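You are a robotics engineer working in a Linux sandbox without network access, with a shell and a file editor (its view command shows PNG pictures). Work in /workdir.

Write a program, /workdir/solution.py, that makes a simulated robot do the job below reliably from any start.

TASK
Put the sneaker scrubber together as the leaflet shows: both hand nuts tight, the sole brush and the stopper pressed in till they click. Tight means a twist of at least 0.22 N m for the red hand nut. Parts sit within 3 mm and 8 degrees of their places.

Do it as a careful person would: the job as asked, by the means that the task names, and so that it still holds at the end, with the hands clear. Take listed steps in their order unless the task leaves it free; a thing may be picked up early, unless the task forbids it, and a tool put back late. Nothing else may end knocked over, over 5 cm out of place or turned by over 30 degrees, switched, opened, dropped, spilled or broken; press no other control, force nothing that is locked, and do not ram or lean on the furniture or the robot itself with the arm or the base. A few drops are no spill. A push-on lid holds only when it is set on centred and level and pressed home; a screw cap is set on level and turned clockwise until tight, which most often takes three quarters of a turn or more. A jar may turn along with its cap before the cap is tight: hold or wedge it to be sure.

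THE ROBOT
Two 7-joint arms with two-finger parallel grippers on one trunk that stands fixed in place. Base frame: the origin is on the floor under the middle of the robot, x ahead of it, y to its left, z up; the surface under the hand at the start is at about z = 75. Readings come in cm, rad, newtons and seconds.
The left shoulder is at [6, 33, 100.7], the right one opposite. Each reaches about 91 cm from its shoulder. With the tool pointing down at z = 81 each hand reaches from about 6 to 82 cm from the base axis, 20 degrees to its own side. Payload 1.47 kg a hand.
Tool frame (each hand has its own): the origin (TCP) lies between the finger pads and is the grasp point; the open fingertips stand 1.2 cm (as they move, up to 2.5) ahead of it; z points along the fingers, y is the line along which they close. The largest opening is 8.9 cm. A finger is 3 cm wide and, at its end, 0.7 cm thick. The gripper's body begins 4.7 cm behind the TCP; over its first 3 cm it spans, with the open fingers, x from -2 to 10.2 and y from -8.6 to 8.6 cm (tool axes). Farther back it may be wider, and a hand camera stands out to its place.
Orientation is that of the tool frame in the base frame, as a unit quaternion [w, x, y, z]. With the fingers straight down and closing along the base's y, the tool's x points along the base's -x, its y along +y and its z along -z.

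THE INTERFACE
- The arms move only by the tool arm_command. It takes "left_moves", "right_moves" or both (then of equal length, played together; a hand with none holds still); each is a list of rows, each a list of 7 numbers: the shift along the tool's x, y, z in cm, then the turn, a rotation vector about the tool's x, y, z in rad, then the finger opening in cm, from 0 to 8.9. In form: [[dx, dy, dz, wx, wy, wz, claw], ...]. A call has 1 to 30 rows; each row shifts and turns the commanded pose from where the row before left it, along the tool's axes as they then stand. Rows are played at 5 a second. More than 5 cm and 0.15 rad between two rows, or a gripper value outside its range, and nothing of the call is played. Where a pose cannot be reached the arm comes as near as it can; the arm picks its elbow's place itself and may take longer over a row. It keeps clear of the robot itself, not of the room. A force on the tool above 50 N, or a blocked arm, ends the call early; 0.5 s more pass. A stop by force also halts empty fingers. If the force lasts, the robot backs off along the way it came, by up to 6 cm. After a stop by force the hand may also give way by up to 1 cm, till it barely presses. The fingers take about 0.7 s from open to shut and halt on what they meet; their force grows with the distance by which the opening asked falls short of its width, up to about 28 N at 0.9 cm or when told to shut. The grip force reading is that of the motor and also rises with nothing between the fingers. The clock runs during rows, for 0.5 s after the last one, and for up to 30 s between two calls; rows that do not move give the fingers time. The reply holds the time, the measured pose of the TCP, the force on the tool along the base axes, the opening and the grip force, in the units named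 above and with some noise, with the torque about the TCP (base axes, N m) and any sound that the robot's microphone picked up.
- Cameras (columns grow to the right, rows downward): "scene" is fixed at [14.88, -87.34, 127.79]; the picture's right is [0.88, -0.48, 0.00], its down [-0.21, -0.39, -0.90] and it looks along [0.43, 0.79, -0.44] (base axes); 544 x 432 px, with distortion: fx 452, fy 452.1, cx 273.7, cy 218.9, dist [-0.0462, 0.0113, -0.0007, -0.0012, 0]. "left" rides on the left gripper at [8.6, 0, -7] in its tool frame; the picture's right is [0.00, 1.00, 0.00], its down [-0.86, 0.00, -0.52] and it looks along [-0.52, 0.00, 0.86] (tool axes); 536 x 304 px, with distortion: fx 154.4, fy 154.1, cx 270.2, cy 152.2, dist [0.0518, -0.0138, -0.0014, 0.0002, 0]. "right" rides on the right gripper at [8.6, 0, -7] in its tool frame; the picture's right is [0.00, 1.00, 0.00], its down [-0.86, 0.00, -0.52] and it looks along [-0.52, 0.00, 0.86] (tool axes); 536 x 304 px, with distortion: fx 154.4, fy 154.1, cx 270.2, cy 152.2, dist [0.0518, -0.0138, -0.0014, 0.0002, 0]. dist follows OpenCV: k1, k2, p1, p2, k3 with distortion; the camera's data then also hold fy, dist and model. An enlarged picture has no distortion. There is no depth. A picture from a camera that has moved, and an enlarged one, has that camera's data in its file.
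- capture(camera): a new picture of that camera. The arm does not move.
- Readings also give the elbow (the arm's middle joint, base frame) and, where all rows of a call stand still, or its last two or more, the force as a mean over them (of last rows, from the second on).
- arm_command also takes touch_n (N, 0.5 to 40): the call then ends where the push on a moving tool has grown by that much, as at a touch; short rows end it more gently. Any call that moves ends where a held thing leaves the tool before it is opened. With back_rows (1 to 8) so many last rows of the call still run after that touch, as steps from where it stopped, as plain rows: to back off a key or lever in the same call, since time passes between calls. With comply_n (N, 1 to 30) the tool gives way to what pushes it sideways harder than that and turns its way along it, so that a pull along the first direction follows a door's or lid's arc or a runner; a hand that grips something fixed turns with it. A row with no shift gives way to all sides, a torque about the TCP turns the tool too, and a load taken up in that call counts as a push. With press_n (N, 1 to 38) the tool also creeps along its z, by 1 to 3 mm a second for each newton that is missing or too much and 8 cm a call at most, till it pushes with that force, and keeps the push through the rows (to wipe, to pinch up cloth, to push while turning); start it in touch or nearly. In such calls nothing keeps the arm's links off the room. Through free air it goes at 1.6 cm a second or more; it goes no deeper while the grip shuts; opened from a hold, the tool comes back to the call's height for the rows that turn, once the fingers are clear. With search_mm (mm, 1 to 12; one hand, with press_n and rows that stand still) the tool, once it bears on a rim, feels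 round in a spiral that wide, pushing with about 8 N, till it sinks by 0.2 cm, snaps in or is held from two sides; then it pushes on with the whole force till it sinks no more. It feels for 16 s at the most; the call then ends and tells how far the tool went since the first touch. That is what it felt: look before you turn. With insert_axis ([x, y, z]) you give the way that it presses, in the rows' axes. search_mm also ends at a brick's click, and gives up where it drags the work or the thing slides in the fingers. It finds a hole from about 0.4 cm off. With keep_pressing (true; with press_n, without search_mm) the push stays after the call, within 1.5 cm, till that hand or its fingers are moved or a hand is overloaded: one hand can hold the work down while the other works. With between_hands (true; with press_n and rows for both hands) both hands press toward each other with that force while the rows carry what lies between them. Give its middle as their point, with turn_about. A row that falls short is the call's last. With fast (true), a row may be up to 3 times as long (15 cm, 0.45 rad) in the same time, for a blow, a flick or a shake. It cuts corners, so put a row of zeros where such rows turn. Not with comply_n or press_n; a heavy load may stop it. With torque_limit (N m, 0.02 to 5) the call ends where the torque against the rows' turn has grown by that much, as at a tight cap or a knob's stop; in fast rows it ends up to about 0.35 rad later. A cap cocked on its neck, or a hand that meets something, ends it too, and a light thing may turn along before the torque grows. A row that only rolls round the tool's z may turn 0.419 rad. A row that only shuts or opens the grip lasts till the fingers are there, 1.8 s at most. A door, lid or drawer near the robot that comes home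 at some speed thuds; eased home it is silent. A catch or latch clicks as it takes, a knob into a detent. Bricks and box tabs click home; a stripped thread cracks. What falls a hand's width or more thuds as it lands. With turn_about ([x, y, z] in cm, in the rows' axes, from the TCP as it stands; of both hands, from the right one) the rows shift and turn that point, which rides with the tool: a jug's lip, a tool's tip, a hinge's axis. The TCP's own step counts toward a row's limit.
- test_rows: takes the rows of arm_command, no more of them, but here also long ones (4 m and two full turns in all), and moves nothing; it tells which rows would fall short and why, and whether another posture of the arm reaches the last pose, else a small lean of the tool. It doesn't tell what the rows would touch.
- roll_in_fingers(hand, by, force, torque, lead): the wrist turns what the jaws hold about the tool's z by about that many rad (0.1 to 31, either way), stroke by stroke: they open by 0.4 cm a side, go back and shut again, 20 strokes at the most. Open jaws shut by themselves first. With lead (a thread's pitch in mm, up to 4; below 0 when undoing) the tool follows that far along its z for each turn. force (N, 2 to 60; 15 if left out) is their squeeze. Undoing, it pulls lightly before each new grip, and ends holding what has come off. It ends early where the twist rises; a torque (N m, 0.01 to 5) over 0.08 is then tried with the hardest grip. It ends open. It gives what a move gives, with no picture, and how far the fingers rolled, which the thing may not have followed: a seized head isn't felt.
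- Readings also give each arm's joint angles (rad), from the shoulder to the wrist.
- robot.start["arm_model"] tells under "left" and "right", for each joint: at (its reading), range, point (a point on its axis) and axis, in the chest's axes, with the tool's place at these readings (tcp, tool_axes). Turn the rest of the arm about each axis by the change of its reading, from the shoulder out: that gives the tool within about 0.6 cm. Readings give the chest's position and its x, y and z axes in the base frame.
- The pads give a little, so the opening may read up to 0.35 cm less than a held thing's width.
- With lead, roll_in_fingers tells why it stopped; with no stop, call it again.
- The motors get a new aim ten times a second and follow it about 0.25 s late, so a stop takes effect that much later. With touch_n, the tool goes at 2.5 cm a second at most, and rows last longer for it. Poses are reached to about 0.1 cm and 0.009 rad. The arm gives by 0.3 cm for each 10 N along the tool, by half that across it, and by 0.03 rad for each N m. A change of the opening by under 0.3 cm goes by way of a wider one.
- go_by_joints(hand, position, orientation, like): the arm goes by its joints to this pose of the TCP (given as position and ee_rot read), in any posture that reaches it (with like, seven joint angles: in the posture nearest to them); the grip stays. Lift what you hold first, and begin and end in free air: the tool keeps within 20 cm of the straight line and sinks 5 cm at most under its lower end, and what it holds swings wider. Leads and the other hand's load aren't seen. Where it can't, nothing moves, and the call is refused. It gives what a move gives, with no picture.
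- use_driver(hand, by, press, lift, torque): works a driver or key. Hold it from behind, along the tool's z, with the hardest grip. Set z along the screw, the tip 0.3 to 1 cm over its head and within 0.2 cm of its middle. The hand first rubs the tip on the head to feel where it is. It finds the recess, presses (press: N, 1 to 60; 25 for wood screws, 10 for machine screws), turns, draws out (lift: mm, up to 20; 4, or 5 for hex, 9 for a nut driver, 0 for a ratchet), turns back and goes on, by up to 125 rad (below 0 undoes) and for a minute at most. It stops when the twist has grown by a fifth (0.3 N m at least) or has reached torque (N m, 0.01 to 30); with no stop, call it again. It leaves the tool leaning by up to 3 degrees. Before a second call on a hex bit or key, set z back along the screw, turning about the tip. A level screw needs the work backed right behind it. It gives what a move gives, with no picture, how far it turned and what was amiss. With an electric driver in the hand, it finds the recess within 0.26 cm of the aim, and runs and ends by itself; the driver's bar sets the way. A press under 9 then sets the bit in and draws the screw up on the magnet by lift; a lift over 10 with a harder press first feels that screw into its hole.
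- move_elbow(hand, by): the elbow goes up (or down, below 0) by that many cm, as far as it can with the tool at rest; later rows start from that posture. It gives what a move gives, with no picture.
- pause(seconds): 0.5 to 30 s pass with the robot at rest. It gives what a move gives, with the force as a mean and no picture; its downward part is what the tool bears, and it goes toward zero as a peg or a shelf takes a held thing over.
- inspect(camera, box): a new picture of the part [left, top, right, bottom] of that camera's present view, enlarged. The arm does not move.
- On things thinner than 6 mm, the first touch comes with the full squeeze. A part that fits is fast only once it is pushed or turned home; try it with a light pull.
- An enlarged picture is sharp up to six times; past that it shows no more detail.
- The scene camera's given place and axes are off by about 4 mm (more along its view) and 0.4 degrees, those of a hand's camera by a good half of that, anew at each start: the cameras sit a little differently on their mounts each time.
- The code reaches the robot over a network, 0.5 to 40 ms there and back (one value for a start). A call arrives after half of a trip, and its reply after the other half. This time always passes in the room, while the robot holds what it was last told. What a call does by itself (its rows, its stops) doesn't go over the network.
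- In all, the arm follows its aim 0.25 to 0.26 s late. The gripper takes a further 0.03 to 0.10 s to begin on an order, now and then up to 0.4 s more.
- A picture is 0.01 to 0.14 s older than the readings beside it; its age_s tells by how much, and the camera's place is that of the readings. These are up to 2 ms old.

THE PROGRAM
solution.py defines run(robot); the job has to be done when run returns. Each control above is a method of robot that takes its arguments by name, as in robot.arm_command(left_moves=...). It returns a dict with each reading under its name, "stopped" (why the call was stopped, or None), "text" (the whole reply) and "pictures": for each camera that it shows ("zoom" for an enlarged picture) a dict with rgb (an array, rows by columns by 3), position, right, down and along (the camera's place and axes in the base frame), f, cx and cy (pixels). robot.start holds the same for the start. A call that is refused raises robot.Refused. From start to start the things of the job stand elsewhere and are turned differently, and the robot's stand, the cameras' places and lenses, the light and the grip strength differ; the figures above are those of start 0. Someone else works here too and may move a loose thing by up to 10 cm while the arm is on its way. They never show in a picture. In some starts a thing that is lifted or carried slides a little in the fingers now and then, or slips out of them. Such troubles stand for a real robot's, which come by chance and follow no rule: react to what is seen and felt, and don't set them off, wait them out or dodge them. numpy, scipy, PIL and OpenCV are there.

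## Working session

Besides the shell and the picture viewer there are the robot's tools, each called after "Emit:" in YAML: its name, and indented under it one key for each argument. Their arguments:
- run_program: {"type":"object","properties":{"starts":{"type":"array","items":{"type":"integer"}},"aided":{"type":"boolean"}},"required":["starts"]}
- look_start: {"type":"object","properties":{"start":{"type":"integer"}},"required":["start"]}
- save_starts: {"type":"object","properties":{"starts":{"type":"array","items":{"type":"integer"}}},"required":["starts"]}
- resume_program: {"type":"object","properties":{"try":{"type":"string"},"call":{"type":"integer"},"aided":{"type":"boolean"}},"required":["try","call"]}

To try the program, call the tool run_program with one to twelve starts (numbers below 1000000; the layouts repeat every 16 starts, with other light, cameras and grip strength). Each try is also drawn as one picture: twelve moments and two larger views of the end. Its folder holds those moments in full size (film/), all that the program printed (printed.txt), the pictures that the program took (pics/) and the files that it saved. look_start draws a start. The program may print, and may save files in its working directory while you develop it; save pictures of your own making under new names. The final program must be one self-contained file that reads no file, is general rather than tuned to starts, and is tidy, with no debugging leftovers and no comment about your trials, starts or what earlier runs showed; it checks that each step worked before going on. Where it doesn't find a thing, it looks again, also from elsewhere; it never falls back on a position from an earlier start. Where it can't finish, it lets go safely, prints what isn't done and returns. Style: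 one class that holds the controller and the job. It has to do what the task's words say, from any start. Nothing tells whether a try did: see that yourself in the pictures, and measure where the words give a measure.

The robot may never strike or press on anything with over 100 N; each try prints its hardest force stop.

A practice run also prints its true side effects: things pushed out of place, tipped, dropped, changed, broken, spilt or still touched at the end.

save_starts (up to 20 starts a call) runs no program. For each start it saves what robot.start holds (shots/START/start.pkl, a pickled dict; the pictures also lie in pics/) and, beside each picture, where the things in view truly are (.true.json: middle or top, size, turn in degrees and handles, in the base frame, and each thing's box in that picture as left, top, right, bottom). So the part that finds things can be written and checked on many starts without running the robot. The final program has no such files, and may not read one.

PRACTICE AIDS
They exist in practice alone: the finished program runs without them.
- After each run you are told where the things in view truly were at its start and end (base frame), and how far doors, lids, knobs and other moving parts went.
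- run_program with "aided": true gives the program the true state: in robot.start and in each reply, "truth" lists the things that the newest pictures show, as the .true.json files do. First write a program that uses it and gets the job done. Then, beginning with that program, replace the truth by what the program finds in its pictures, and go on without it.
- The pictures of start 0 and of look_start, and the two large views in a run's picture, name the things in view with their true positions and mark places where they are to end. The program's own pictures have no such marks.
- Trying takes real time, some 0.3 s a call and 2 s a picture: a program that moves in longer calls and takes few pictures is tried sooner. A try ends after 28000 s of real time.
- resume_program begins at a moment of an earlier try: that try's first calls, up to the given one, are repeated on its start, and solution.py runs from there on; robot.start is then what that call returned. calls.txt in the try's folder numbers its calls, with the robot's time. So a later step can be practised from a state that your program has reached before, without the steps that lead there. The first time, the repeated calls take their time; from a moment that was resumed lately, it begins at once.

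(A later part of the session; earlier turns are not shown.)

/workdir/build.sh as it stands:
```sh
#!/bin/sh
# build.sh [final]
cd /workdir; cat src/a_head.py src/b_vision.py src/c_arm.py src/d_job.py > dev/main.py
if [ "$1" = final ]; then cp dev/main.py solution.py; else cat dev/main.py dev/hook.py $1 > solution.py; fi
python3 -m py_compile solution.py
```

```bash
cd /workdir && cat src/c_arm.py && sed -n 1,330p src/d_job.py
```

```text
# ---------------------------------------------------------------- arms and hands

def fingertip(opening):
    """How far the fingertips stand ahead of the TCP."""
    return np.sqrt(5.5 ** 2 - (opening / 2 - 0.9) ** 2) - 3.004


def grip_offset(kind, tilt):
    """The middle of a held part's underside, in the tool frame."""
    inset = 1.5 * (1 - tilt / (np.pi / 4)) ** 1.5
    level = np.stack([inset, 0 * inset, 0 * inset - kind.floor], -1)
    return np.einsum("...i,...ij->...j", level, attitude(0, tilt)) + [-1.5, 0, fingertip(kind.width)]


def rolling_offsets(part, tilts):
    """The same before and after a quarter roll, with the pads just clear of the table both times."""
    kind, downs = part.kind, -attitude(0, tilts)[:, 2]
    middles = np.roll([kind.radius, kind.height / 2], part.rest == INVERTED)
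    depths = abs(downs) @ [1.5, 0, fingertip(kind.width)] + 0.15 - middles
    return np.linalg.pinv(downs) @ depths + middles[:, None] * downs


def grips(part):
    """The ways to hold a part, as four arrays.

    They are the hand's heading, its tilts and the part's offsets at picking up and at
    putting down, and where the part's top points if it is put down at heading 0.
    """
    kind, headings = part.kind, np.radians(np.arange(-170, 171, 5))
    if kind.fold == 2:
        headings = wrap(part.yaw + np.radians([-90, 90]))
    holds = [([tilt] * 2, [grip_offset(kind, tilt)] * 2) for tilt in np.radians(kind.tilts)]
    if part.rest != UPRIGHT:
        rolls = np.radians([[-35], [65]]) + lean(kind) * np.array([[0, 1], [0, -1]])
        holds += [(tilts, rolling_offsets(part, tilts)) for tilts in np.vstack([rolls, rolls[:, ::-1]])]
    pick, tilts, offsets = map(np.array, zip(*[(heading, *hold) for heading, hold in product(headings, holds)]))
    top = Rotation.from_euler("yz", [(0, lean(kind), np.pi)[part.rest], part.yaw]).apply(UP)
    tops = np.einsum("nij,nj->ni", attitude(0, tilts[:, 1]), top @ attitude(pick, tilts[:, 0]))
    if kind.fold:  # either end will do as the top
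        tops *= np.sign(tops @ [-1, 0, 3])[:, None]
    return pick, tilts, offsets, tops


def loose_grip(kind):
    """The opening at which the fingers pass a part freely."""
    return min(kind.width + 1.3, WIDEST)


def lowest_hold(kind):
    """How low a part's underside can be held before a spindle's tip nears the camera."""
    return max(kind.seat, SPINDLE_TOP - 12.2 - kind.floor) if kind in STACK else kind.seat


def stance(point, heading, tilt, offset):
    """The stance(s) that bring a point of the tool frame, offset, to a point of the room."""
    heading, tilt = np.broadcast_arrays(heading, tilt)
    tcp = point - np.einsum("...ij,...j->...i", attitude(heading, tilt), offset)
    return np.concatenate([tcp, heading[..., None], tilt[..., None]], -1)


def at_height(point, z):
    return np.multiply(point, [1, 1, 0]) + np.multiply.outer(z, UP)


def hand_shape(opening):
    """Balls (x, y, z, radius) in the tool frame that cover the gripper and its camera."""
    tip, pad = fingertip(opening), opening / 2
    finger = [[x, pad + 0.55, tip - back, 0.75] for x in (-0.9, 0.9) for back in (0.6, 2.0, 3.4)]
    finger += [[0, pad + 1.6, tip - 5.2, 1.7], [0, 3.6 + 0.82 * pad, tip - 7.3, 1.7], [0, 4, -7, 2]]
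    body = [[0.4, 0, -7, 2.8], [0, 0, -10, 4], [0, 0, -14, 4.3], [0, 0, -19, 4.7], [0, 0, -24, 5.2],
            [-4.3, 0, -10, 2.2], [9, 0, -8.3, 2.2], [6.2, 0, -10.5, 1.3]]
    return np.vstack([finger, np.multiply(finger, [1, -1, 1, 1]), body])


def chain(arm, joints):
    """TCP, tool axes, joint axes and joint points for rows of joint angles."""
    turn, shift, axes, points = np.tile(arm["chest_axes"], (len(joints), 1, 1)), arm["chest"], [], []
    for axis, point, angle in zip(arm["axis"], arm["point"], (joints - arm["at"]).T):
        axes.append(turn @ axis)
        points.append(turn @ point + shift)
        turn = turn @ Rotation.from_rotvec(np.outer(angle, axis)).as_matrix()
        shift = points[-1] - turn @ point
    return turn @ arm["tcp"] + shift, turn @ arm["tool_axes"].T, np.stack(axes, 1), np.stack(points, 1)


def follow(arm, joints, stances):
    """The least change of the joints towards nearby stances, as the arm itself makes it."""
    wanted = attitude(stances[:, 3], stances[:, 4])
    for _ in range(3):
        tcp, tool, axes, points = chain(arm, joints)
        effect = np.concatenate([np.cross(axes, tcp[:, None] - points) / 100, axes], 2)
        error = np.hstack([(stances[:, :3] - tcp) / 100, np.cross(tool, wanted, axis=1).sum(2) / 2])
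        step = effect @ np.linalg.solve(effect.transpose(0, 2, 1) @ effect + 1e-5 * np.eye(6), error[..., None])
        joints = joints + np.clip(step[..., 0], -0.4, 0.4)
    return joints


def balls(tcp, tool, axes, points, shape):
    """Centres and radii of the balls that cover a hand, its wrist, its forearm and its elbow."""
    wrist = np.array([[0, 2, 4.6], [0, -2, 4.6], [0, -6, 4.6], [-6, -5, 4.8], [-12, -2.5, 5.2], [-18, 0, 5.8]])
    links = np.array([[0, 0.45, 0.55, 3.8], [0.72, 0.28, 0, 8.5], [1, 0, 0, 10.5]])
    centres = [tcp[:, None] + shape[:, :3] @ tool.transpose(0, 2, 1),
               points[:, [4]] + wrist[:, :2] @ axes[:, 4:6], links[:, :3] @ points[:, [3, 4, 6]]]
    return np.concatenate(centres, 1), np.concatenate([shape[:, 3], wrist[:, 2], links[:, 3]])


def outside(*lengths):
    """Distance from a block, given the signed distances from its faces."""
    return np.sqrt(sum(np.maximum(length, 0) ** 2 for length in lengths))


class ScrubberAssembly:
    """Finds the kit, plans each hand's way and fits the parts one after another."""

    # Joint angles of a parked arm; the second posture keeps the left elbow away from a wall.
    EASY = (-0.28, -0.68, 0.26, 2.41, 0.23, 0.89, -0.13)
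    TUCKED = (-0.62, -0.76, 0.5, 2.4, 0.51, 0.98, -0.35)
    OUTSETS = (("left", EASY), ("right", EASY), ("left", TUCKED))
    CLEAR = SPINDLE_TOP + 2.5
    DETOUR = 20  # the cost of setting a part down on the way

    def __init__(self, robot):
        self.robot = robot
        self.reading = robot.start
        self.arms, self.aim, self.stance, self.opening = {}, {}, {}, {}
        for hand in HANDS:
            self.arms[hand] = {key: np.array(value, float) for key, value in robot.start["arm_model"][hand].items()}
            self.arms[hand].update(chest=np.array(robot.start["chest position"]),
                                   chest_axes=np.transpose(robot.start["chest axes"]))
            self.stance[hand], self.opening[hand] = np.zeros(5), 8.0
            self.resync(hand)
        self.mounts = {hand: np.zeros(6) for hand in HANDS}
        self.white = {}
        self.base = self.leaflet = self.wall = self.clutter = self.route = None
        self.parts, self.berths, self.snags, self.todo = [], [], [], list(STEPS)
        self.turned, self.last_seen = {}, np.array([55.0, 0.0])

    # ------------------------------------------------------------ moving

    def sense(self, hand, name):
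        return np.array(self.reading[f"{hand}_{name}"], float)

    def pose(self, hand):
        return self.sense(hand, "position"), Rotation.from_quat(np.roll(self.sense(hand, "ee_rot"), -1)).as_matrix()

    def resync(self, hand):
        """Take the measured pose as the commanded one, as the robot does after a stop."""
        tcp, tool = self.aim[hand] = self.pose(hand)
        heading = self.stance[hand][3]
        heading += wrap(np.arctan2(tool[0, 1], -tool[1, 1]) - heading)
        self.stance[hand] = np.array([*tcp, heading, np.arcsin(tool[2, 0])])

    def move(self, hand, *goals, opening=None, step=4.0, swing=0.14, still=0, exact=True, **guard):
        """Go straight from stance to stance.

        Gives False at a guard's stop and, if it need not be exact, at the end of the arm's
        reach. Any other stop raises; a blocked arm first backs off along its way.
        """
        self.opening[hand] = opening = float(self.opening[hand] if opening is None else opening)
        way, rows, heard = [self.stance[hand]], [], ""
        for goal in goals:
            change = goal - way[-1]
            count = int(max(np.linalg.norm(change[:3]) / step, np.linalg.norm(change[3:]) / swing)) + 1
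            way.extend(np.linspace(way[-1], goal, count + 1)[1:])
        for point in way[1:]:
            tcp, tool = self.aim[hand]
            # The robot rounds each row, so the remainder is carried into the next one.
            shift = np.round((point[:3] - tcp) @ tool, 2)
            turn = np.round(Rotation.from_matrix(tool.T @ attitude(*point[3:])).as_rotvec(), 3)
            self.aim[hand] = tcp + tool @ shift, tool @ Rotation.from_rotvec(turn).as_matrix()
            rows.append([*shift.tolist(), *turn.tolist(), opening])
        self.stance[hand] = way[-1]
        rows += [[0.0] * 6 + [opening]] * still
        for first in range(0, len(rows), 30):
            self.reading = self.robot.arm_command(**{hand + "_moves": rows[first:first + 30]}, **guard)
            heard = self.reading["text"] = heard + self.reading["text"]
            stopped = self.reading["stopped"] or ""
            if stopped or "out of reach" in heard:
                self.resync(hand)
                if "asked" in stopped if stopped else not exact:
                    return False
                if "blocked" in stopped and exact:
                    reached = np.argmin(np.linalg.norm((way - self.stance[hand]) * [1, 1, 1, 20, 20], axis=1))
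                    self.move(hand, way[max(reached - 6, 0)], step=step, exact=False)
                raise RuntimeError(stopped or "a pose was out of reach")
        return True

    def rise(self, hand, z, **options):
        """Lift the TCP straight up to z, or as near as the arm gets, unless it is higher already."""
        goal = self.stance[hand].copy()
        goal[2] = z
        return self.stance[hand][2] >= z or self.move(hand, goal, exact=False, **options)

    def park(self, hand, posture=EASY):
        """Bring an empty hand out of the way, with its elbow up and its wrist mid-range."""
        home = np.array([46.0, 31.0 * HANDS[hand], 110.0, 0.0, 0.5])
        tool = attitude(*home[3:])
        if abs(self.sense(hand, "joint angles") - posture).max() < 0.08:
            return
        self.rise(hand, 104.0)
        for share in (0.15, 0.4, 1):  # at the end of its reach, an arm can only rise as it draws in
            if self.stance[hand][2] < self.CLEAR + 3:
                goal = self.stance[hand] + (home - self.stance[hand]) * [share, share, 0.8, share, share]
                self.move(hand, goal, step=0.5, exact=False, touch_n=8)
        if self.stance[hand][2] < self.CLEAR + 3:
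            raise RuntimeError(f"the {hand} hand does not get clear of the spindles")
        try:
            self.reading = self.robot.go_by_joints(
                hand=hand, position=home[:3].tolist(), like=list(posture),
                orientation=np.roll(Rotation.from_matrix(tool).as_quat(), 1).tolist())
        except self.robot.Refused:
            self.move(hand, home)
        self.stance[hand], self.aim[hand] = home, (home[:3], tool)
        if self.reading["stopped"]:
            self.resync(hand)
            raise RuntimeError(self.reading["stopped"])

    def park_hands(self):
        for hand in HANDS:
            self.park(hand)

    def use(self, hand):
        """Leave the table to one hand."""
        self.park("right" if hand == "left" else "left")

    # ------------------------------------------------------------ looking

    def snap(self, hand, box):
        """An enlarged picture from a hand, its colours relative to the table's."""
        picture = self.robot.inspect(camera=hand, box=[float(edge) for edge in box])["pictures"]["zoom"]
        white = self.white.setdefault(hand, np.median(picture["rgb"], (0, 1)) + 1.0)
        tcp, tool = self.pose(hand)
        return mounted(dict(picture, rgb=np.float32(picture["rgb"] / white), hand=hand, tcp=tcp, tool=tool),
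                       self.mounts[hand])

    def look(self, hand, point, radius):
        """An enlarged picture of what lies within radius of a point."""
        tcp, tool = self.pose(hand)
        camera = mounted(dict(self.robot.start["pictures"][hand], tcp=tcp, tool=tool), self.mounts[hand])
        size = np.array(camera["rgb"].shape[1::-1])
        depth = (point - camera["eye"]) @ camera["axes"][:, 2]
        half = size * np.clip(radius * camera["f"] / depth / size[1], 1 / 12, 0.49)
        middle = np.clip(project(camera, point), half, size - half - 0.01)
        return self.snap(hand, [*(middle - half), *(middle + half)])

    def spot(self, hand, kind, point, within):
        """A close look for a standing part whose underside should be near a point."""
        found = find_parts(self.look(hand, point + kind.height * UP, kind.radius + within), kind, point, within)
        return found[0] if found else None

    def examine(self, hand, kind, point, within):
        """A close look for a loose part near a point, whichever way up it is."""
        view = self.look(hand, point + kind.height * UP, kind.radius + within)
        found = [part for lying in {False, kind in PROFILES} for part in find_parts(view, kind, point, within, lying)]
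        part = next((part for part in best_first(found) if part.score > 0.4), None)
        if part and part.rest == UPRIGHT and kind in UNDERSIDES and shows_underside(view, part):
            return part._replace(rest=INVERTED)
        return part

    def overlook(self, x, y):
        """A picture of a stretch of the table from high above."""
        hand, ahead = "left" if y > 5 else "right", max(x - 76, 0)
        self.use(hand)
        self.rise(hand, 104.0)
        self.move(hand, stance([x - ahead, y, 117 + ahead / 7], 0.0, 0.26 + ahead / 42, CAMERA_AT),
                  opening=WIDEST, still=3)
        return dict(self.snap(hand, [170, 48, 372, 165]), middle=np.array([x - 1, y, 0]))

    def room(self, points):
        """Level distance from whatever does not belong to the kit."""
        distances, grid = self.clutter
        cells = np.moveaxis((points[..., :2] - grid.origin) * grid.scale, -1, 0)
        return map_coordinates(distances, cells, order=1, mode="nearest")

    def plausible(self, part):
        """Whether a part can lie where it seems to: not in the leaflet's print, the base or other things."""
        if self.clutter and self.room(part.at[None]) < 0.3:
            return False
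        along, across, _ = to_frame(self.base, part.at)
        behind, aside, _ = to_frame(self.leaflet, part.at)
        if abs(along) > BODY_HALF[0] or abs(across) > BODY_HALF[1]:
            return part.at[2] < PLATE and (behind < 0 or abs(aside) > LEAFLET_HALF)
        fixture = np.hypot(abs(along) - SPINDLE_X, across) < 4 or np.hypot(along, across - SOCKET_Y) < 1.5
        return part.at[2] > TABLE and not fixture

    def note_parts(self, views, levels):
        """Put the loose parts that the views show on the list, in place of what was there."""
        found = [part for view in views for kind in KINDS if self.needed(kind) for z in levels
                 for part in find_parts(view, kind, at_height(view["middle"], z), TILE_HALF)]
        fresh = [part for part in self.parts if part.rest != UPRIGHT]
        for part in best_first(found):
            if part.score > 0.45 and self.plausible(part) and not overlaps(part, fresh):
                fresh.append(part)
        self.parts = fresh + [part for part in self.parts if not overlaps(part, fresh)]

    def note_lying(self, view, kind):
        """Add a part that lies on its side to the list, if a close look bears out what the view suggests."""
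        hints = [part for z in (TABLE, PLATE)
                 for part in find_parts(view, kind, at_height(view["middle"], z), TILE_HALF, lying=True)
                 if self.plausible(part) and not overlaps(part, self.parts)]
        seen = [self.examine(view["hand"], kind, hint.at, 1.0) for hint in best_first(hints)[:4]]
        self.parts += best_first(part for part in seen if part and part.score > 0.45)[:1]

    def survey(self):
        """Find the base, the leaflet and the parts, and calibrate both cameras on the base."""
        spots = [(58, 30), (75, 30), (40, 30), (58, -40), (40, -40), (40, -3), (58, -3), (75, -3), (75, -40)]
        tiles = [self.overlook(x, y) for x, y in spots]
        score, base = find_base(tiles)
        if score < 0.25:
            raise RuntimeError("the base is not in sight")
        middle, views = to_world(base, PLATE * UP), []
        for hand in ("right", "left"):
            self.use(hand)
            away = middle - self.arms[hand]["point"][0]
            for turn, tilt, z in ((-0.8, 0.4, 111.0), (0.0, 0.78, 114.0), (0.0, 0.3, 118.0), (0.8, 0.4, 111.0)):
                heading = np.arctan2(away[1], away[0]) + turn * HANDS[hand]
                self.move(hand, stance(at_height(middle - [6, 0, 0], z), heading, tilt, CAMERA_AT), still=5)
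                views.append(self.look(hand, middle, 11))
        base, mounts, agreeing = fit_base(views, base, self.mounts, (14, 6, 2.5, 2), True)
        if agreeing < 50:
            raise RuntimeError("the base could not be measured")
        self.base, self.mounts = base, mounts
        tiles = [mounted(tile, mounts[tile["hand"]]) for tile in tiles]
        self.leaflet = find_leaflet(tiles, base)
        self.parts = []
        self.note_parts(tiles, [TABLE])
        self.berths += [part.at for part in self.parts] + [to_world(base, TABLE * UP)]
        self.wall, self.clutter = find_wall(tiles, self.berths), find_clutter(tiles, self.berths, self.parts)
        self.park("left")

    def needed(self, kind):
        return sum(wanted is kind and place not in self.turned for wanted, place in self.todo)

    def loose(self, kind):
        """The likeliest parts of a kind, as many as are still needed."""
        return best_first(part for part in self.parts if part.kind is kind)[:self.needed(kind)]

    def forget(self, part):
        self.parts = [other for other in self.parts if other is not part]
        self.last_seen = part.at

    def search(self, kind):
        """Look over the table, from where a part was last seen outwards, until none of a kind is missing."""
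        near = np.clip(self.last_seen[:2], (36, -52), (88, 26))
        spots = [(x, y) for x in (36, 50, 63, 76, 88) for y in (-42, -18, 6, 26)]
        for x, y in [near] + sorted(spots, key=lambda spot: np.linalg.norm((spot - near) * [2, 1])):
            if len(self.loose(kind)) == self.needed(kind):
                break
            view = self.overlook(x, y)
            self.note_parts([view], [TABLE, PLATE])
            if kind in PROFILES and len(self.loose(kind)) < self.needed(kind):
                self.note_lying(view, kind)
            self.park_hands()

    def base_in_place(self):
        """Whether a parked hand still sees the base where it was measured."""
        for hand in ("right", "left"):
            view = self.look(hand, to_world(self.base, PLATE * UP), 11)
            base, _, agreeing = fit_base([view], self.base, self.mounts, (5, 2.5, 2), False)
            if agreeing > 50 and abs((base - self.base) * [1, 1, SPINDLE_X]).max() < 0.2:
                return True
        return False

    # ------------------------------------------------------------ planning

    def posts(self, part=None, place=None):
        """Upright cylinders (x, y, radius, top) to avoid, but for one part and one place."""
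        posts = [[*other.at[:2], other.kind.radius, other.at[2] + other.kind.height]
                 for other in self.parts if not (part and other.at is part.at)]
        posts += [[*to_world(self.base, at)[:2], 0.7, SPINDLE_TOP] for kind, at in STEPS if kind is NUT and at != place]
        posts += [[*to_world(self.base, at)[:2], kind.radius, kind.seat + kind.height]
                  for kind, at in STEPS if at != place and (kind, at) not in self.todo]
        return np.array(posts)

    def hazard(self, hand, joints, stances, shape, posts):
        """Cost of postures: it grows near obstacles and the arm's limits, and is huge at them."""
        arm, idle = self.arms[hand], "right" if hand == "left" else "left"
        tcp, tool, axes, points = chain(arm, joints)
        centres, radii = balls(tcp, tool, axes, points, shape)
        x, y, z = centres.transpose(2, 0, 1)[..., None]
        along, across, height = to_frame(self.base, centres).transpose(2, 0, 1)
        behind, aside, _ = to_frame(self.leaflet, centres).transpose(2, 0, 1)
        gaps = np.min([
            outside(self.room(centres), height - CLUTTER_TOP),
            outside(np.hypot(x - posts[:, 0], y - posts[:, 1]) - posts[:, 2], z - posts[:, 3]).min(2),
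            outside(abs(along) - BODY_HALF[0], abs(across) - BODY_HALF[1], height - PLATE),
            outside(0.95 * (LEAFLET_LEAN * (height - TABLE) - behind) - 0.5,
                    abs(aside) - LEAFLET_HALF - 0.5, height - LEAFLET_TOP),
            outside(x - 53, 21 - y * HANDS[idle], 106 - z)[..., 0],
            self.wall - 0.5 - y[..., 0]], 0) - radii
        slack = np.minimum(joints - arm["range"][:, 0], arm["range"][:, 1] - joints)
        limbs = np.linalg.norm(points[:, [3, 4, 4]] - points[:, [1, 3, 1]], axis=2)
        spare = limbs @ [1, 1, -1]
        lost = np.linalg.norm(tcp - stances[:, :3], axis=1) > 0.3
        cost = (np.maximum(2 - gaps, 0) ** 2).sum(1) + (np.maximum(2.5 - 5 * slack, 0) ** 2).sum(1)
        cost += 0.3 * np.maximum(5 - spare, 0) ** 2 + 20 * np.maximum(0.5 - gaps.min(1), 0)
        cost += 3 * np.maximum(3.5 - gaps[:, -1], 0) ** 2  # the elbow's way is the least certain
        return cost + BARRED * ((gaps.min(1) < -0.15) | (slack.min(1) < 0.15) | (spare < 1.2) | lost)

    def rehearse(self, hand, joints, start, goals, shape, posts, steps):
        """Simulate straight moves, one per row of goals; gives the last joints and the costs."""
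        joints, worst, travel = np.broadcast_to(joints, (len(goals), 7)), 0, 0
        for share in np.arange(1, steps + 1) / steps:
            stances = start + share * (goals - start)
            before, joints = joints, follow(self.arms[hand], joints, stances)
            travel = travel + abs(joints - before).sum(1)
            worst = np.maximum(worst, self.hazard(hand, joints, stances, shape, posts))
        return joints, worst + 0.2 * travel

    def reachable(self, hand, stances):
        """Ask the robot itself whether it can follow a way."""
        way = np.vstack([self.stance[hand], stances])
        way = np.vstack([np.linspace(a, b, 4, endpoint=False) for a, b in zip(way, way[1:])] + [way[-1]])
        tools = attitude(way[:, 3], way[:, 4])
        rows = [[*((b[:3] - a[:3]) @ tool).tolist(), *Rotation.from_matrix(tool.T @ then).as_rotvec().tolist(), 5.0]
                for a, b, tool, then in zip(way, way[1:], tools, tools[1:])]
        return "short" not in self.robot.test_rows(**{hand + "_moves": rows})["text"]

    def routes(self, outset, part, place):
        """The best ways to take a part and bring it to its place or to one on the table.

        The outset is a hand and the parked posture that it starts from, or None for where it is.
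        """
        hand, posture = outset
        kind, goal, final = part.kind, to_world(self.base, place), (part.kind, place) in STEPS
        heights = (PLATE + 7, self.CLEAR) if final and kind not in STACK else (self.CLEAR,)
        pick, tilts, offsets, tops = (np.repeat(column, len(heights), 0) for column in grips(part))
        tilt, offset, height = tilts[:, 0], offsets[:, 0], np.resize(heights, len(pick))
        compromise = (np.radians(kind.tilts[0]) - tilt) * (part.rest == UPRIGHT)
        over = stance(at_height(part.at, height), pick, np.maximum(tilt + np.clip(compromise, 0, 0.25), 0.25), offset)
        low, grasp = (stance(part.at + z * UP, pick, tilt, offset) for z in (4, 0))
        wide, posts = hand_shape(loose_grip(kind)), self.posts(part)
        joints = posture or self.sense(hand, "joint angles")
        joints, cost = self.rehearse(hand, joints, self.stance[hand], over, wide, posts, 10)
        lowered, descent = self.rehearse(hand, joints, over, low, wide, posts, 5)
        cost += descent + self.rehearse(hand, lowered, low, grasp, wide, posts, 2)[1]
        cost += 8 * abs(compromise) + 4 * (posture is self.TUCKED) - 0.1 * HANDS[hand] * (goal[1] + part.at[1])
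        cost += 0 if final else self.DETOUR * (4 - 3 * tops[:, 2] ** 7)
        # Where a grip went wrong, the next one differs from it and leads to the open table first.
        for snag in self.snags:
            if np.linalg.norm(part.at - snag.source) < 2.5:
```

```bash
cd /workdir && sed -n 331,700p src/d_job.py
```

```text
                cost += 2 * self.DETOUR * (final + np.exp(-4 * np.hypot(pick - snag.pick, tilt - snag.tilt) ** 2))

        period = TURN / (kind.fold or 12)
        turns = wrap(self.base[2] - part.yaw, period) * (kind.fold > 0) + period * np.arange(-9, 10)
        index, turn = (a.ravel() for a in np.meshgrid(np.argsort(cost)[:32], turns))
        keep = (abs(pick[index] + turn) < 3.3) & (cost[index] < BARRED)
        index, put = index[keep], (pick[index] + turn)[keep]
        if not len(index):
            return []
        above, home = (stance(at_height(goal, z), put, tilts[index, 1], offsets[index, 1])
                       for z in (height[index], lowest_hold(kind) if final else TABLE))
        joints, carry = self.rehearse(hand, joints[index], over[index], above, wide, posts, 10)
        cost = cost[index] + carry + self.rehearse(hand, joints, above, home, wide, self.posts(part, place), 4)[1]
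        # A part that stays on its side is easiest to right once its top points at the robot.
        cost += self.DETOUR * (tops[index, 0] * np.cos(put) - tops[index, 1] * np.sin(put))
        return [SimpleNamespace(hand=hand, source=part.at, kind=kind, place=place, final=final, cost=cost[k],
                                rest=part.rest, tilt=tilt[i], offset=offset[i], pick=pick[i], put=put[k],
                                posture=posture, way=Way(over[i], low[i], grasp[i], over[i], above[k], home[k]))
                for k in np.argsort(cost)[:12] for i in [index[k]] if cost[k] < BARRED]

    def choose(self, routes):
        """The cheapest route that the robot can follow."""
        for route in sorted(routes, key=lambda route: route.cost):
            if route.posture:
                self.park(route.hand, route.posture)
            if self.reachable(route.hand, route.way):
                return route
        raise RuntimeError("no hand has a free way")

    def open_places(self, part):
        """The roomiest places for a part between the spots where the kit was laid out."""
        spots = np.array([(one + other) / 2 for one in self.berths for other in self.berths])
        places, posts = to_frame(self.base, spots), self.posts(part)
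        room = np.min([outside(*(abs(places[:, :2]) - BODY_HALF).T) - 3, -to_frame(self.leaflet, spots)[:, 0] - 6,
                       (np.linalg.norm(spots[:, None, :2] - posts[:, :2], axis=2) - posts[:, 2]).min(1)], 0)
        merit = np.minimum(room, part.kind.radius + 4) - 0.05 * np.linalg.norm(spots[:, :2] - (45, 0), axis=1)
        for _ in range(3):
            best = np.argmax(merit)
            if room[best] > part.kind.radius:
                yield (*places[best, :2], 0)
            merit[np.linalg.norm(spots - spots[best], axis=1) < 10] = -np.inf

    def options(self, outsets, part, place):
        """Routes to a part's place or, if it lies awkwardly for that, out to the open table."""
        routes = [route for outset in outsets if part.rest == UPRIGHT for route in self.routes(outset, part, place)]
        if all(route.cost > self.DETOUR for route in routes):
            kind = part.kind._replace(tilts=(30, 45, 38, 22, 15, 8, 0))
            if part.rest != UPRIGHT:
                kind = kind._replace(width=kind.radius + kind.width / 2, floor=0.15)
            twins = [part._replace(kind=kind)]
            if part.kind is SOLE:
                twins.append(part._replace(kind=kind._replace(width=SOLE_LENGTH), yaw=part.yaw + TURN / 4))
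            for detour in product(outsets, twins, self.open_places(part)):
                routes += self.routes(*detour)
        return routes

    def strokes(self, hand, place):
        """The best ways for one hand to turn a nut, from the heading pick back to the heading put."""
        nut, shape = to_world(self.base, place), hand_shape(loose_grip(NUT))
        grid = np.meshgrid(np.arange(-30, 181, 15), (60, 90, 120, 180), (0, 15, 25, 35))
        pick, sweep, tilt = (np.radians(a.ravel()) for a in grid)
        offset = grip_offset(NUT, tilt)
        way = [stance(at_height(nut, z), heading, tilt, offset) for z, heading in
               ((self.CLEAR + 1, pick), (NUT.seat, pick), (NUT.seat, pick - sweep), (self.CLEAR + 3, pick - sweep))]
        joints, start, cost = self.sense(hand, "joint angles"), self.stance[hand], 25 / sweep
        for goals, steps in zip(way, (10, 1, 14, 1)):
            joints, more = self.rehearse(hand, joints, start, goals, shape, self.posts(place=place), steps)
            start, cost = goals, cost + more
        return [SimpleNamespace(hand=hand, source=None, kind=NUT, place=place, cost=cost[i], tilt=tilt[i],
                                rest=UPRIGHT, offset=offset[i], pick=pick[i], put=pick[i] - sweep[i],
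                                posture=None, way=[goals[i] for goals in way])
                for i in np.argsort(cost)[:6] if cost[i] < BARRED]

    # ------------------------------------------------------------ handling

    def bring(self, point, heading, **options):
        """Move the hand at work so that the underside of its part comes to a point."""
        route = self.route
        return self.move(route.hand, stance(point, heading, route.tilt, route.offset), **options)

    def target(self, z):
        return at_height(to_world(self.base, self.route.place), z)

    def held_at(self):
        tcp, tool = self.pose(self.route.hand)
        return tcp + tool @ self.route.offset

    def holding(self):
        route = self.route
        misfit = abs(self.sense(route.hand, "gripper_width") - route.kind.width)
        return self.opening[route.hand] == 0 and misfit < (0.45 if route.rest == UPRIGHT else 1.3)

    def approach(self, kind, place):
        """Bring a hand over a part of the kind, look at it and settle the route."""
        if not self.loose(kind):
            raise RuntimeError("none is in sight")
        side = to_world(self.base, place)[1] - self.base[1]
        for part in sorted(self.loose(kind), key=lambda part: -side * part.at[1]):
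            routes = self.options(self.OUTSETS, part, place)
            if routes:
                break
        self.forget(part)
        self.route = route = self.choose(routes)
        self.move(route.hand, route.way.over, opening=loose_grip(route.kind), still=3)
        seen = self.examine(route.hand, kind, part.at, 4.0)
        if not seen:
            raise RuntimeError("it is not where it was")
        if seen.rest != part.rest:
            self.parts.append(seen)
            raise RuntimeError("it lies another way up than it seemed from afar")
        self.route = self.choose(self.options([(route.hand, None)], seen, place))
        return seen

    def pick(self, part):
        """Go down over a part, make sure that it is still there, and grip it."""
        route, kind = self.route, part.kind
        hand = route.hand
        strayed = all(np.linalg.norm(berth - part.at) > 1.5 for berth in self.berths)
        self.move(hand, route.way.over, opening=loose_grip(route.kind), step=3)
        free = self.move(hand, route.way.low, step=3, still=3, **({"touch_n": 6} if strayed else {}))
        if free and part.rest == UPRIGHT:
            seen = self.spot(hand, kind, part.at, 1.2)
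            if not seen or (kind.fold and abs(wrap(seen.yaw - part.yaw, TURN / kind.fold)) > 0.12):
                raise RuntimeError("it is not where it was")
            if kind.fold == 6 or np.linalg.norm(seen.at - part.at) > 0.3:
                route.source = seen.at
        if not (free and self.bring(route.source, route.pick, step=0.4, still=3, touch_n=5)):
            # A part that leans on another is met early; it can still be taken to the open table.
            if route.final or self.held_at()[2] > route.source[2] + 1.5:
                raise RuntimeError("the hand met something")
            self.rise(hand, self.stance[hand][2] + 0.2)
        self.move(hand, opening=0, still=3)
        if not self.holding():
            raise RuntimeError("the grip missed")
        tcp, tool = self.pose(hand)
        route.offset = (route.source - tcp) @ tool * [1, 0, 1]

    def line_up(self):
        """Hover just over the place, and measure how the part sits in the fingers."""
        route = self.route
        hand, kind = route.hand, route.kind
        z = SPINDLE_TOP + 1.0 if kind in STACK else PLATE + 2.0
        self.bring(self.target(z + 1.5), route.put, step=1.5)
        if not self.bring(self.target(z), route.put, step=0.5, still=4, touch_n=6) or not self.holding():
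            raise RuntimeError("it has slid in the fingers")
        seen = self.spot(hand, kind, self.held_at(), 1.2)
        if seen and (kind.fold == 6 or np.linalg.norm(seen.at - self.held_at()) > 0.35):
            tcp, tool = self.pose(hand)
            route.offset = (seen.at - tcp) @ tool
        if seen and kind.fold == 6:
            route.put += wrap(self.base[2] - seen.yaw, TURN / 6)
        self.bring(self.target(z - 0.3), route.put, step=0.3, still=2, touch_n=6)

    def thread(self):
        """Lower a bored part down its spindle, easing it wherever it catches."""
        route = self.route
        low, nudge, twist, last = lowest_hold(route.kind), np.zeros(3), 0.0, np.inf
        for attempt in range(8):
            for z, step in ((max(low - 0.3, HEX_TOP - 1), 0.25), (low - 0.2, 0.45)):
                if self.held_at()[2] > z and not self.bring(self.target(z) + nudge, route.put + twist, step=step,
                                                            still=1, touch_n=min(8 + 2 * attempt, 12)):
                    break
            height = self.held_at()[2]
            if not self.holding():
                raise RuntimeError("it slipped out of the fingers")
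            # A part that has slid down in the fingers meets its seat early, each time at the same height.
            if height < low + 0.2 or (route.kind is not NUT and height < low + 1.2 and abs(height - last) < 0.12):
                return
            self.move(route.hand, still=4)
            if height > SPINDLE_TOP - 0.6:
                nudge = 0.07 * np.sqrt(attempt) * spin(2.4 * attempt)[:, 0]
            else:
                nudge = np.clip(nudge + 0.02 * at_height(self.sense(route.hand, "force"), 0), -0.2, 0.2)
                twist = np.radians(4) * (attempt // 2) * (-1) ** attempt
            self.bring(self.target(height + 0.4) + nudge, route.put + twist, step=0.2)
            last = height
        raise RuntimeError("it does not go down the spindle")

    def press(self):
        """Push the stopper or the sole brush home until it clicks."""
        route = self.route
        hand = route.hand
        self.bring(self.target(route.kind.seat - 0.5), route.put, step=0.12, still=2, touch_n=10)
        if "snap" not in self.reading["text"]:
            self.reading = self.robot.arm_command(**{hand + "_moves": [[0.0] * 7] * 3}, press_n=15, search_mm=5,
                                                  insert_axis=(-self.aim[hand][1][2]).tolist())
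            self.resync(hand)
        if "snap" not in self.reading["text"]:
            raise RuntimeError("it did not click")

    def set_down(self, goal):
        """Lower the hand towards a stance until its part rests, and let go."""
        self.move(self.route.hand, goal + [0, 0, 3, 0, 0], step=3)
        self.move(self.route.hand, goal - [0, 0, 0.1, 0, 0], step=0.3, still=1, touch_n=4)
        self.last_seen = self.held_at()
        self.release()

    def release(self):
        route = self.route
        width = np.clip(self.sense(route.hand, "gripper_width") + 0.4, loose_grip(route.kind), WIDEST)
        self.move(route.hand, opening=width, still=1)
        self.rise(route.hand, self.CLEAR + 4, step=2.5)

    def seated(self):
        """Whether the part is seen on its spindle from straight above."""
        route = self.route
        for z in (112.5, 116.0, 120.0):
            self.move(route.hand, stance(self.target(z), route.put, route.tilt, CAMERA_AT), still=2, exact=False)
            if self.spot(route.hand, route.kind, self.target(route.kind.seat), 0.6):
                return True
        return False

    def sweep(self, heading, sink=0.0, swing=0.13, **options):
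        """Swing the hand round the nut to a heading, ending at the height that its thread has reached."""
        route, start = self.route, self.stance[self.route.hand]
        z = max(NUT.seat - PITCH * self.turned[route.place] / TURN, NUT.seat - 0.85) - sink
        count = int(abs(heading - start[3]) / swing) + 1
        begin = start[3], start[2] + (attitude(*start[3:]) @ route.offset)[2]
        headings, heights = np.linspace(begin, (heading, z), count + 1)[1:].T
        return self.move(route.hand, *stance(self.target(heights), headings, route.tilt, route.offset), **options)

    def twist(self):
        """The torque with which the nut holds against being tightened."""
        hand = self.route.hand
        lever = (self.sense(hand, "position") - self.target(0)) / 100
        return (self.sense(hand, "ft_torque") + np.cross(lever, self.sense(hand, "force")))[2]

    def snug(self):
        """Go on turning the gripped nut in small steps; whether its twist is then well over tight."""
        route, twists = self.route, [0.0, 0.0]
        while min(twists[-2:]) < 1.5 * TIGHT and self.stance[route.hand][3] > route.put:
            self.sweep(self.stance[route.hand][3] - 0.05, still=2)
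            twists.append(self.twist())
        return np.sort(twists)[-2] > 1.4 * TIGHT

    def stroke(self, start, end, limit):
        """Grip the nut at one heading and turn it towards another; whether it has become tight."""
        route = self.route
        hand, turned = route.hand, self.turned[route.place]
        self.sweep(start, still=1)
        self.move(hand, opening=0, still=1)
        if not self.holding():
            del self.turned[route.place]
            raise RuntimeError("the nut is not on the spindle")
        sink = PITCH * (start - end) / TURN + 0.08 * (turned < TURN)
        free = self.sweep(end, sink, 0.13 if turned < 5.5 * TURN else 0.08, torque_limit=limit)
        self.turned[route.place] = max(turned + start - self.stance[hand][3], 0.0)
        tight = not free and end < start and self.snug()
        self.move(hand, opening=loose_grip(NUT), still=1)
        return tight

    def screw(self, place):
        """Turn a nut down for as long as the arm keeps its posture; True once it is tight."""
        self.park_hands()
        self.route = route = self.choose([stroke for hand in HANDS for stroke in self.strokes(hand, place)])
        hand = route.hand
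        self.move(hand, route.way[0], opening=loose_grip(NUT))
        if not self.move(hand, route.way[1], step=0.5, still=2, touch_n=5):
            raise RuntimeError("the hand met something")
        tight, postures = False, []
        while not tight and (not postures or np.ptp(postures, axis=0).max() < 0.2):
            if self.turned[place] > 12 * TURN:
                raise RuntimeError("the nut does not tighten")
            tight = self.stroke(route.pick, route.put, 1.1 * TIGHT)
            postures.append(self.sense(hand, "joint angles"))
        if tight and self.turned[place] < 4 * TURN:
            self.stroke(route.put, route.pick, 4 * TIGHT)
            raise RuntimeError("the nut jammed before it was down")
        self.release()
        return tight

    def put_back(self):
        """Return a part that is still in the fingers to where it lay; False if it is gone or caught."""
        route = self.route
        if route.source is None or not self.holding():
            return False
        if not self.rise(route.hand, route.way.above[2], step=0.5, touch_n=8):
            return False
        self.move(route.hand, route.way.over, route.way.low, step=3)
        self.set_down(stance(route.source, route.pick, route.tilt, route.offset))
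        return True

    def clear_hands(self):
        """After a setback, empty the hand at work and park both, as far as that can be done."""
        steps = [self.put_back, self.release] if self.route else []
        for step in steps + [lambda hand=hand: self.park(hand) for hand in HANDS]:
            try:
                step()
            except (RuntimeError, self.robot.Refused) as setback:
                print(f"Clearing the hands: {setback}")

    # ------------------------------------------------------------ the job

    def fit(self, kind, place):
        """Fetch a part and put it in its place; False if it was only righted or moved into the open."""
        self.search(kind)
        self.pick(self.approach(kind, place))
        route = self.route
        self.move(route.hand, route.way.lifted, route.way.above, step=3)
        if not route.final:
            self.set_down(route.way.home)
            self.snags = []
            return False
        try:
            self.line_up()
            if kind in STACK:
                self.thread()
            else:
                self.press()
        except RuntimeError:
            # A part that got away over its spindle may well have slid down it.
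            if kind not in STACK or self.put_back():
                raise
        self.release()
        if kind in STACK and not self.seated():
            raise RuntimeError("it is not seen on its spindle")
        self.route = None
        return True

    def install(self, kind, place):
        """One go at having a part in its place; True once it is."""
        self.park_hands()
        if self.base is None or not self.base_in_place():
            self.survey()
        if place not in self.turned and not self.fit(kind, place):
            return False
        if kind is NUT:
            self.turned.setdefault(place, 0.0)
            while not self.screw(place):
                pass
        return True

    def attempt(self, kind, place):
        self.route = None
        try:
            return self.install(kind, place)
        except (RuntimeError, self.robot.Refused) as setback:
            print(f"{kind.name}: {setback}")
            if self.route and self.route.source is not None:
                self.snags.append(self.route)
            self.clear_hands()
            return False

    def work(self):
        for hand in HANDS:
            self.rise(hand, 111.0)
        while self.todo and any(self.attempt(*self.todo[0]) for _ in range(10)):
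            self.todo.pop(0)
        self.route = None
        self.clear_hands()


def run(robot):
    job = ScrubberAssembly(robot)
    job.work()
    print("Not done: " + ", ".join(kind.name for kind, _ in job.todo) if job.todo else "The scrubber is assembled.")
```

```bash
cd /workdir && ./build.sh final && cp solution.py solution_025.py && cp -r src src_025 && grep -n "open(\|pickle\|truth\|imwrite\|save" solution.py; md5sum solution.py; wc solution.py; df -h /workdir | tail -1
```

```text
63c055d197e21bf4d5ab2f2a8325fde0  solution.py
 1249  8148 65645 solution.py
/dev/vda        252G  5.3G   76G   7% /
```

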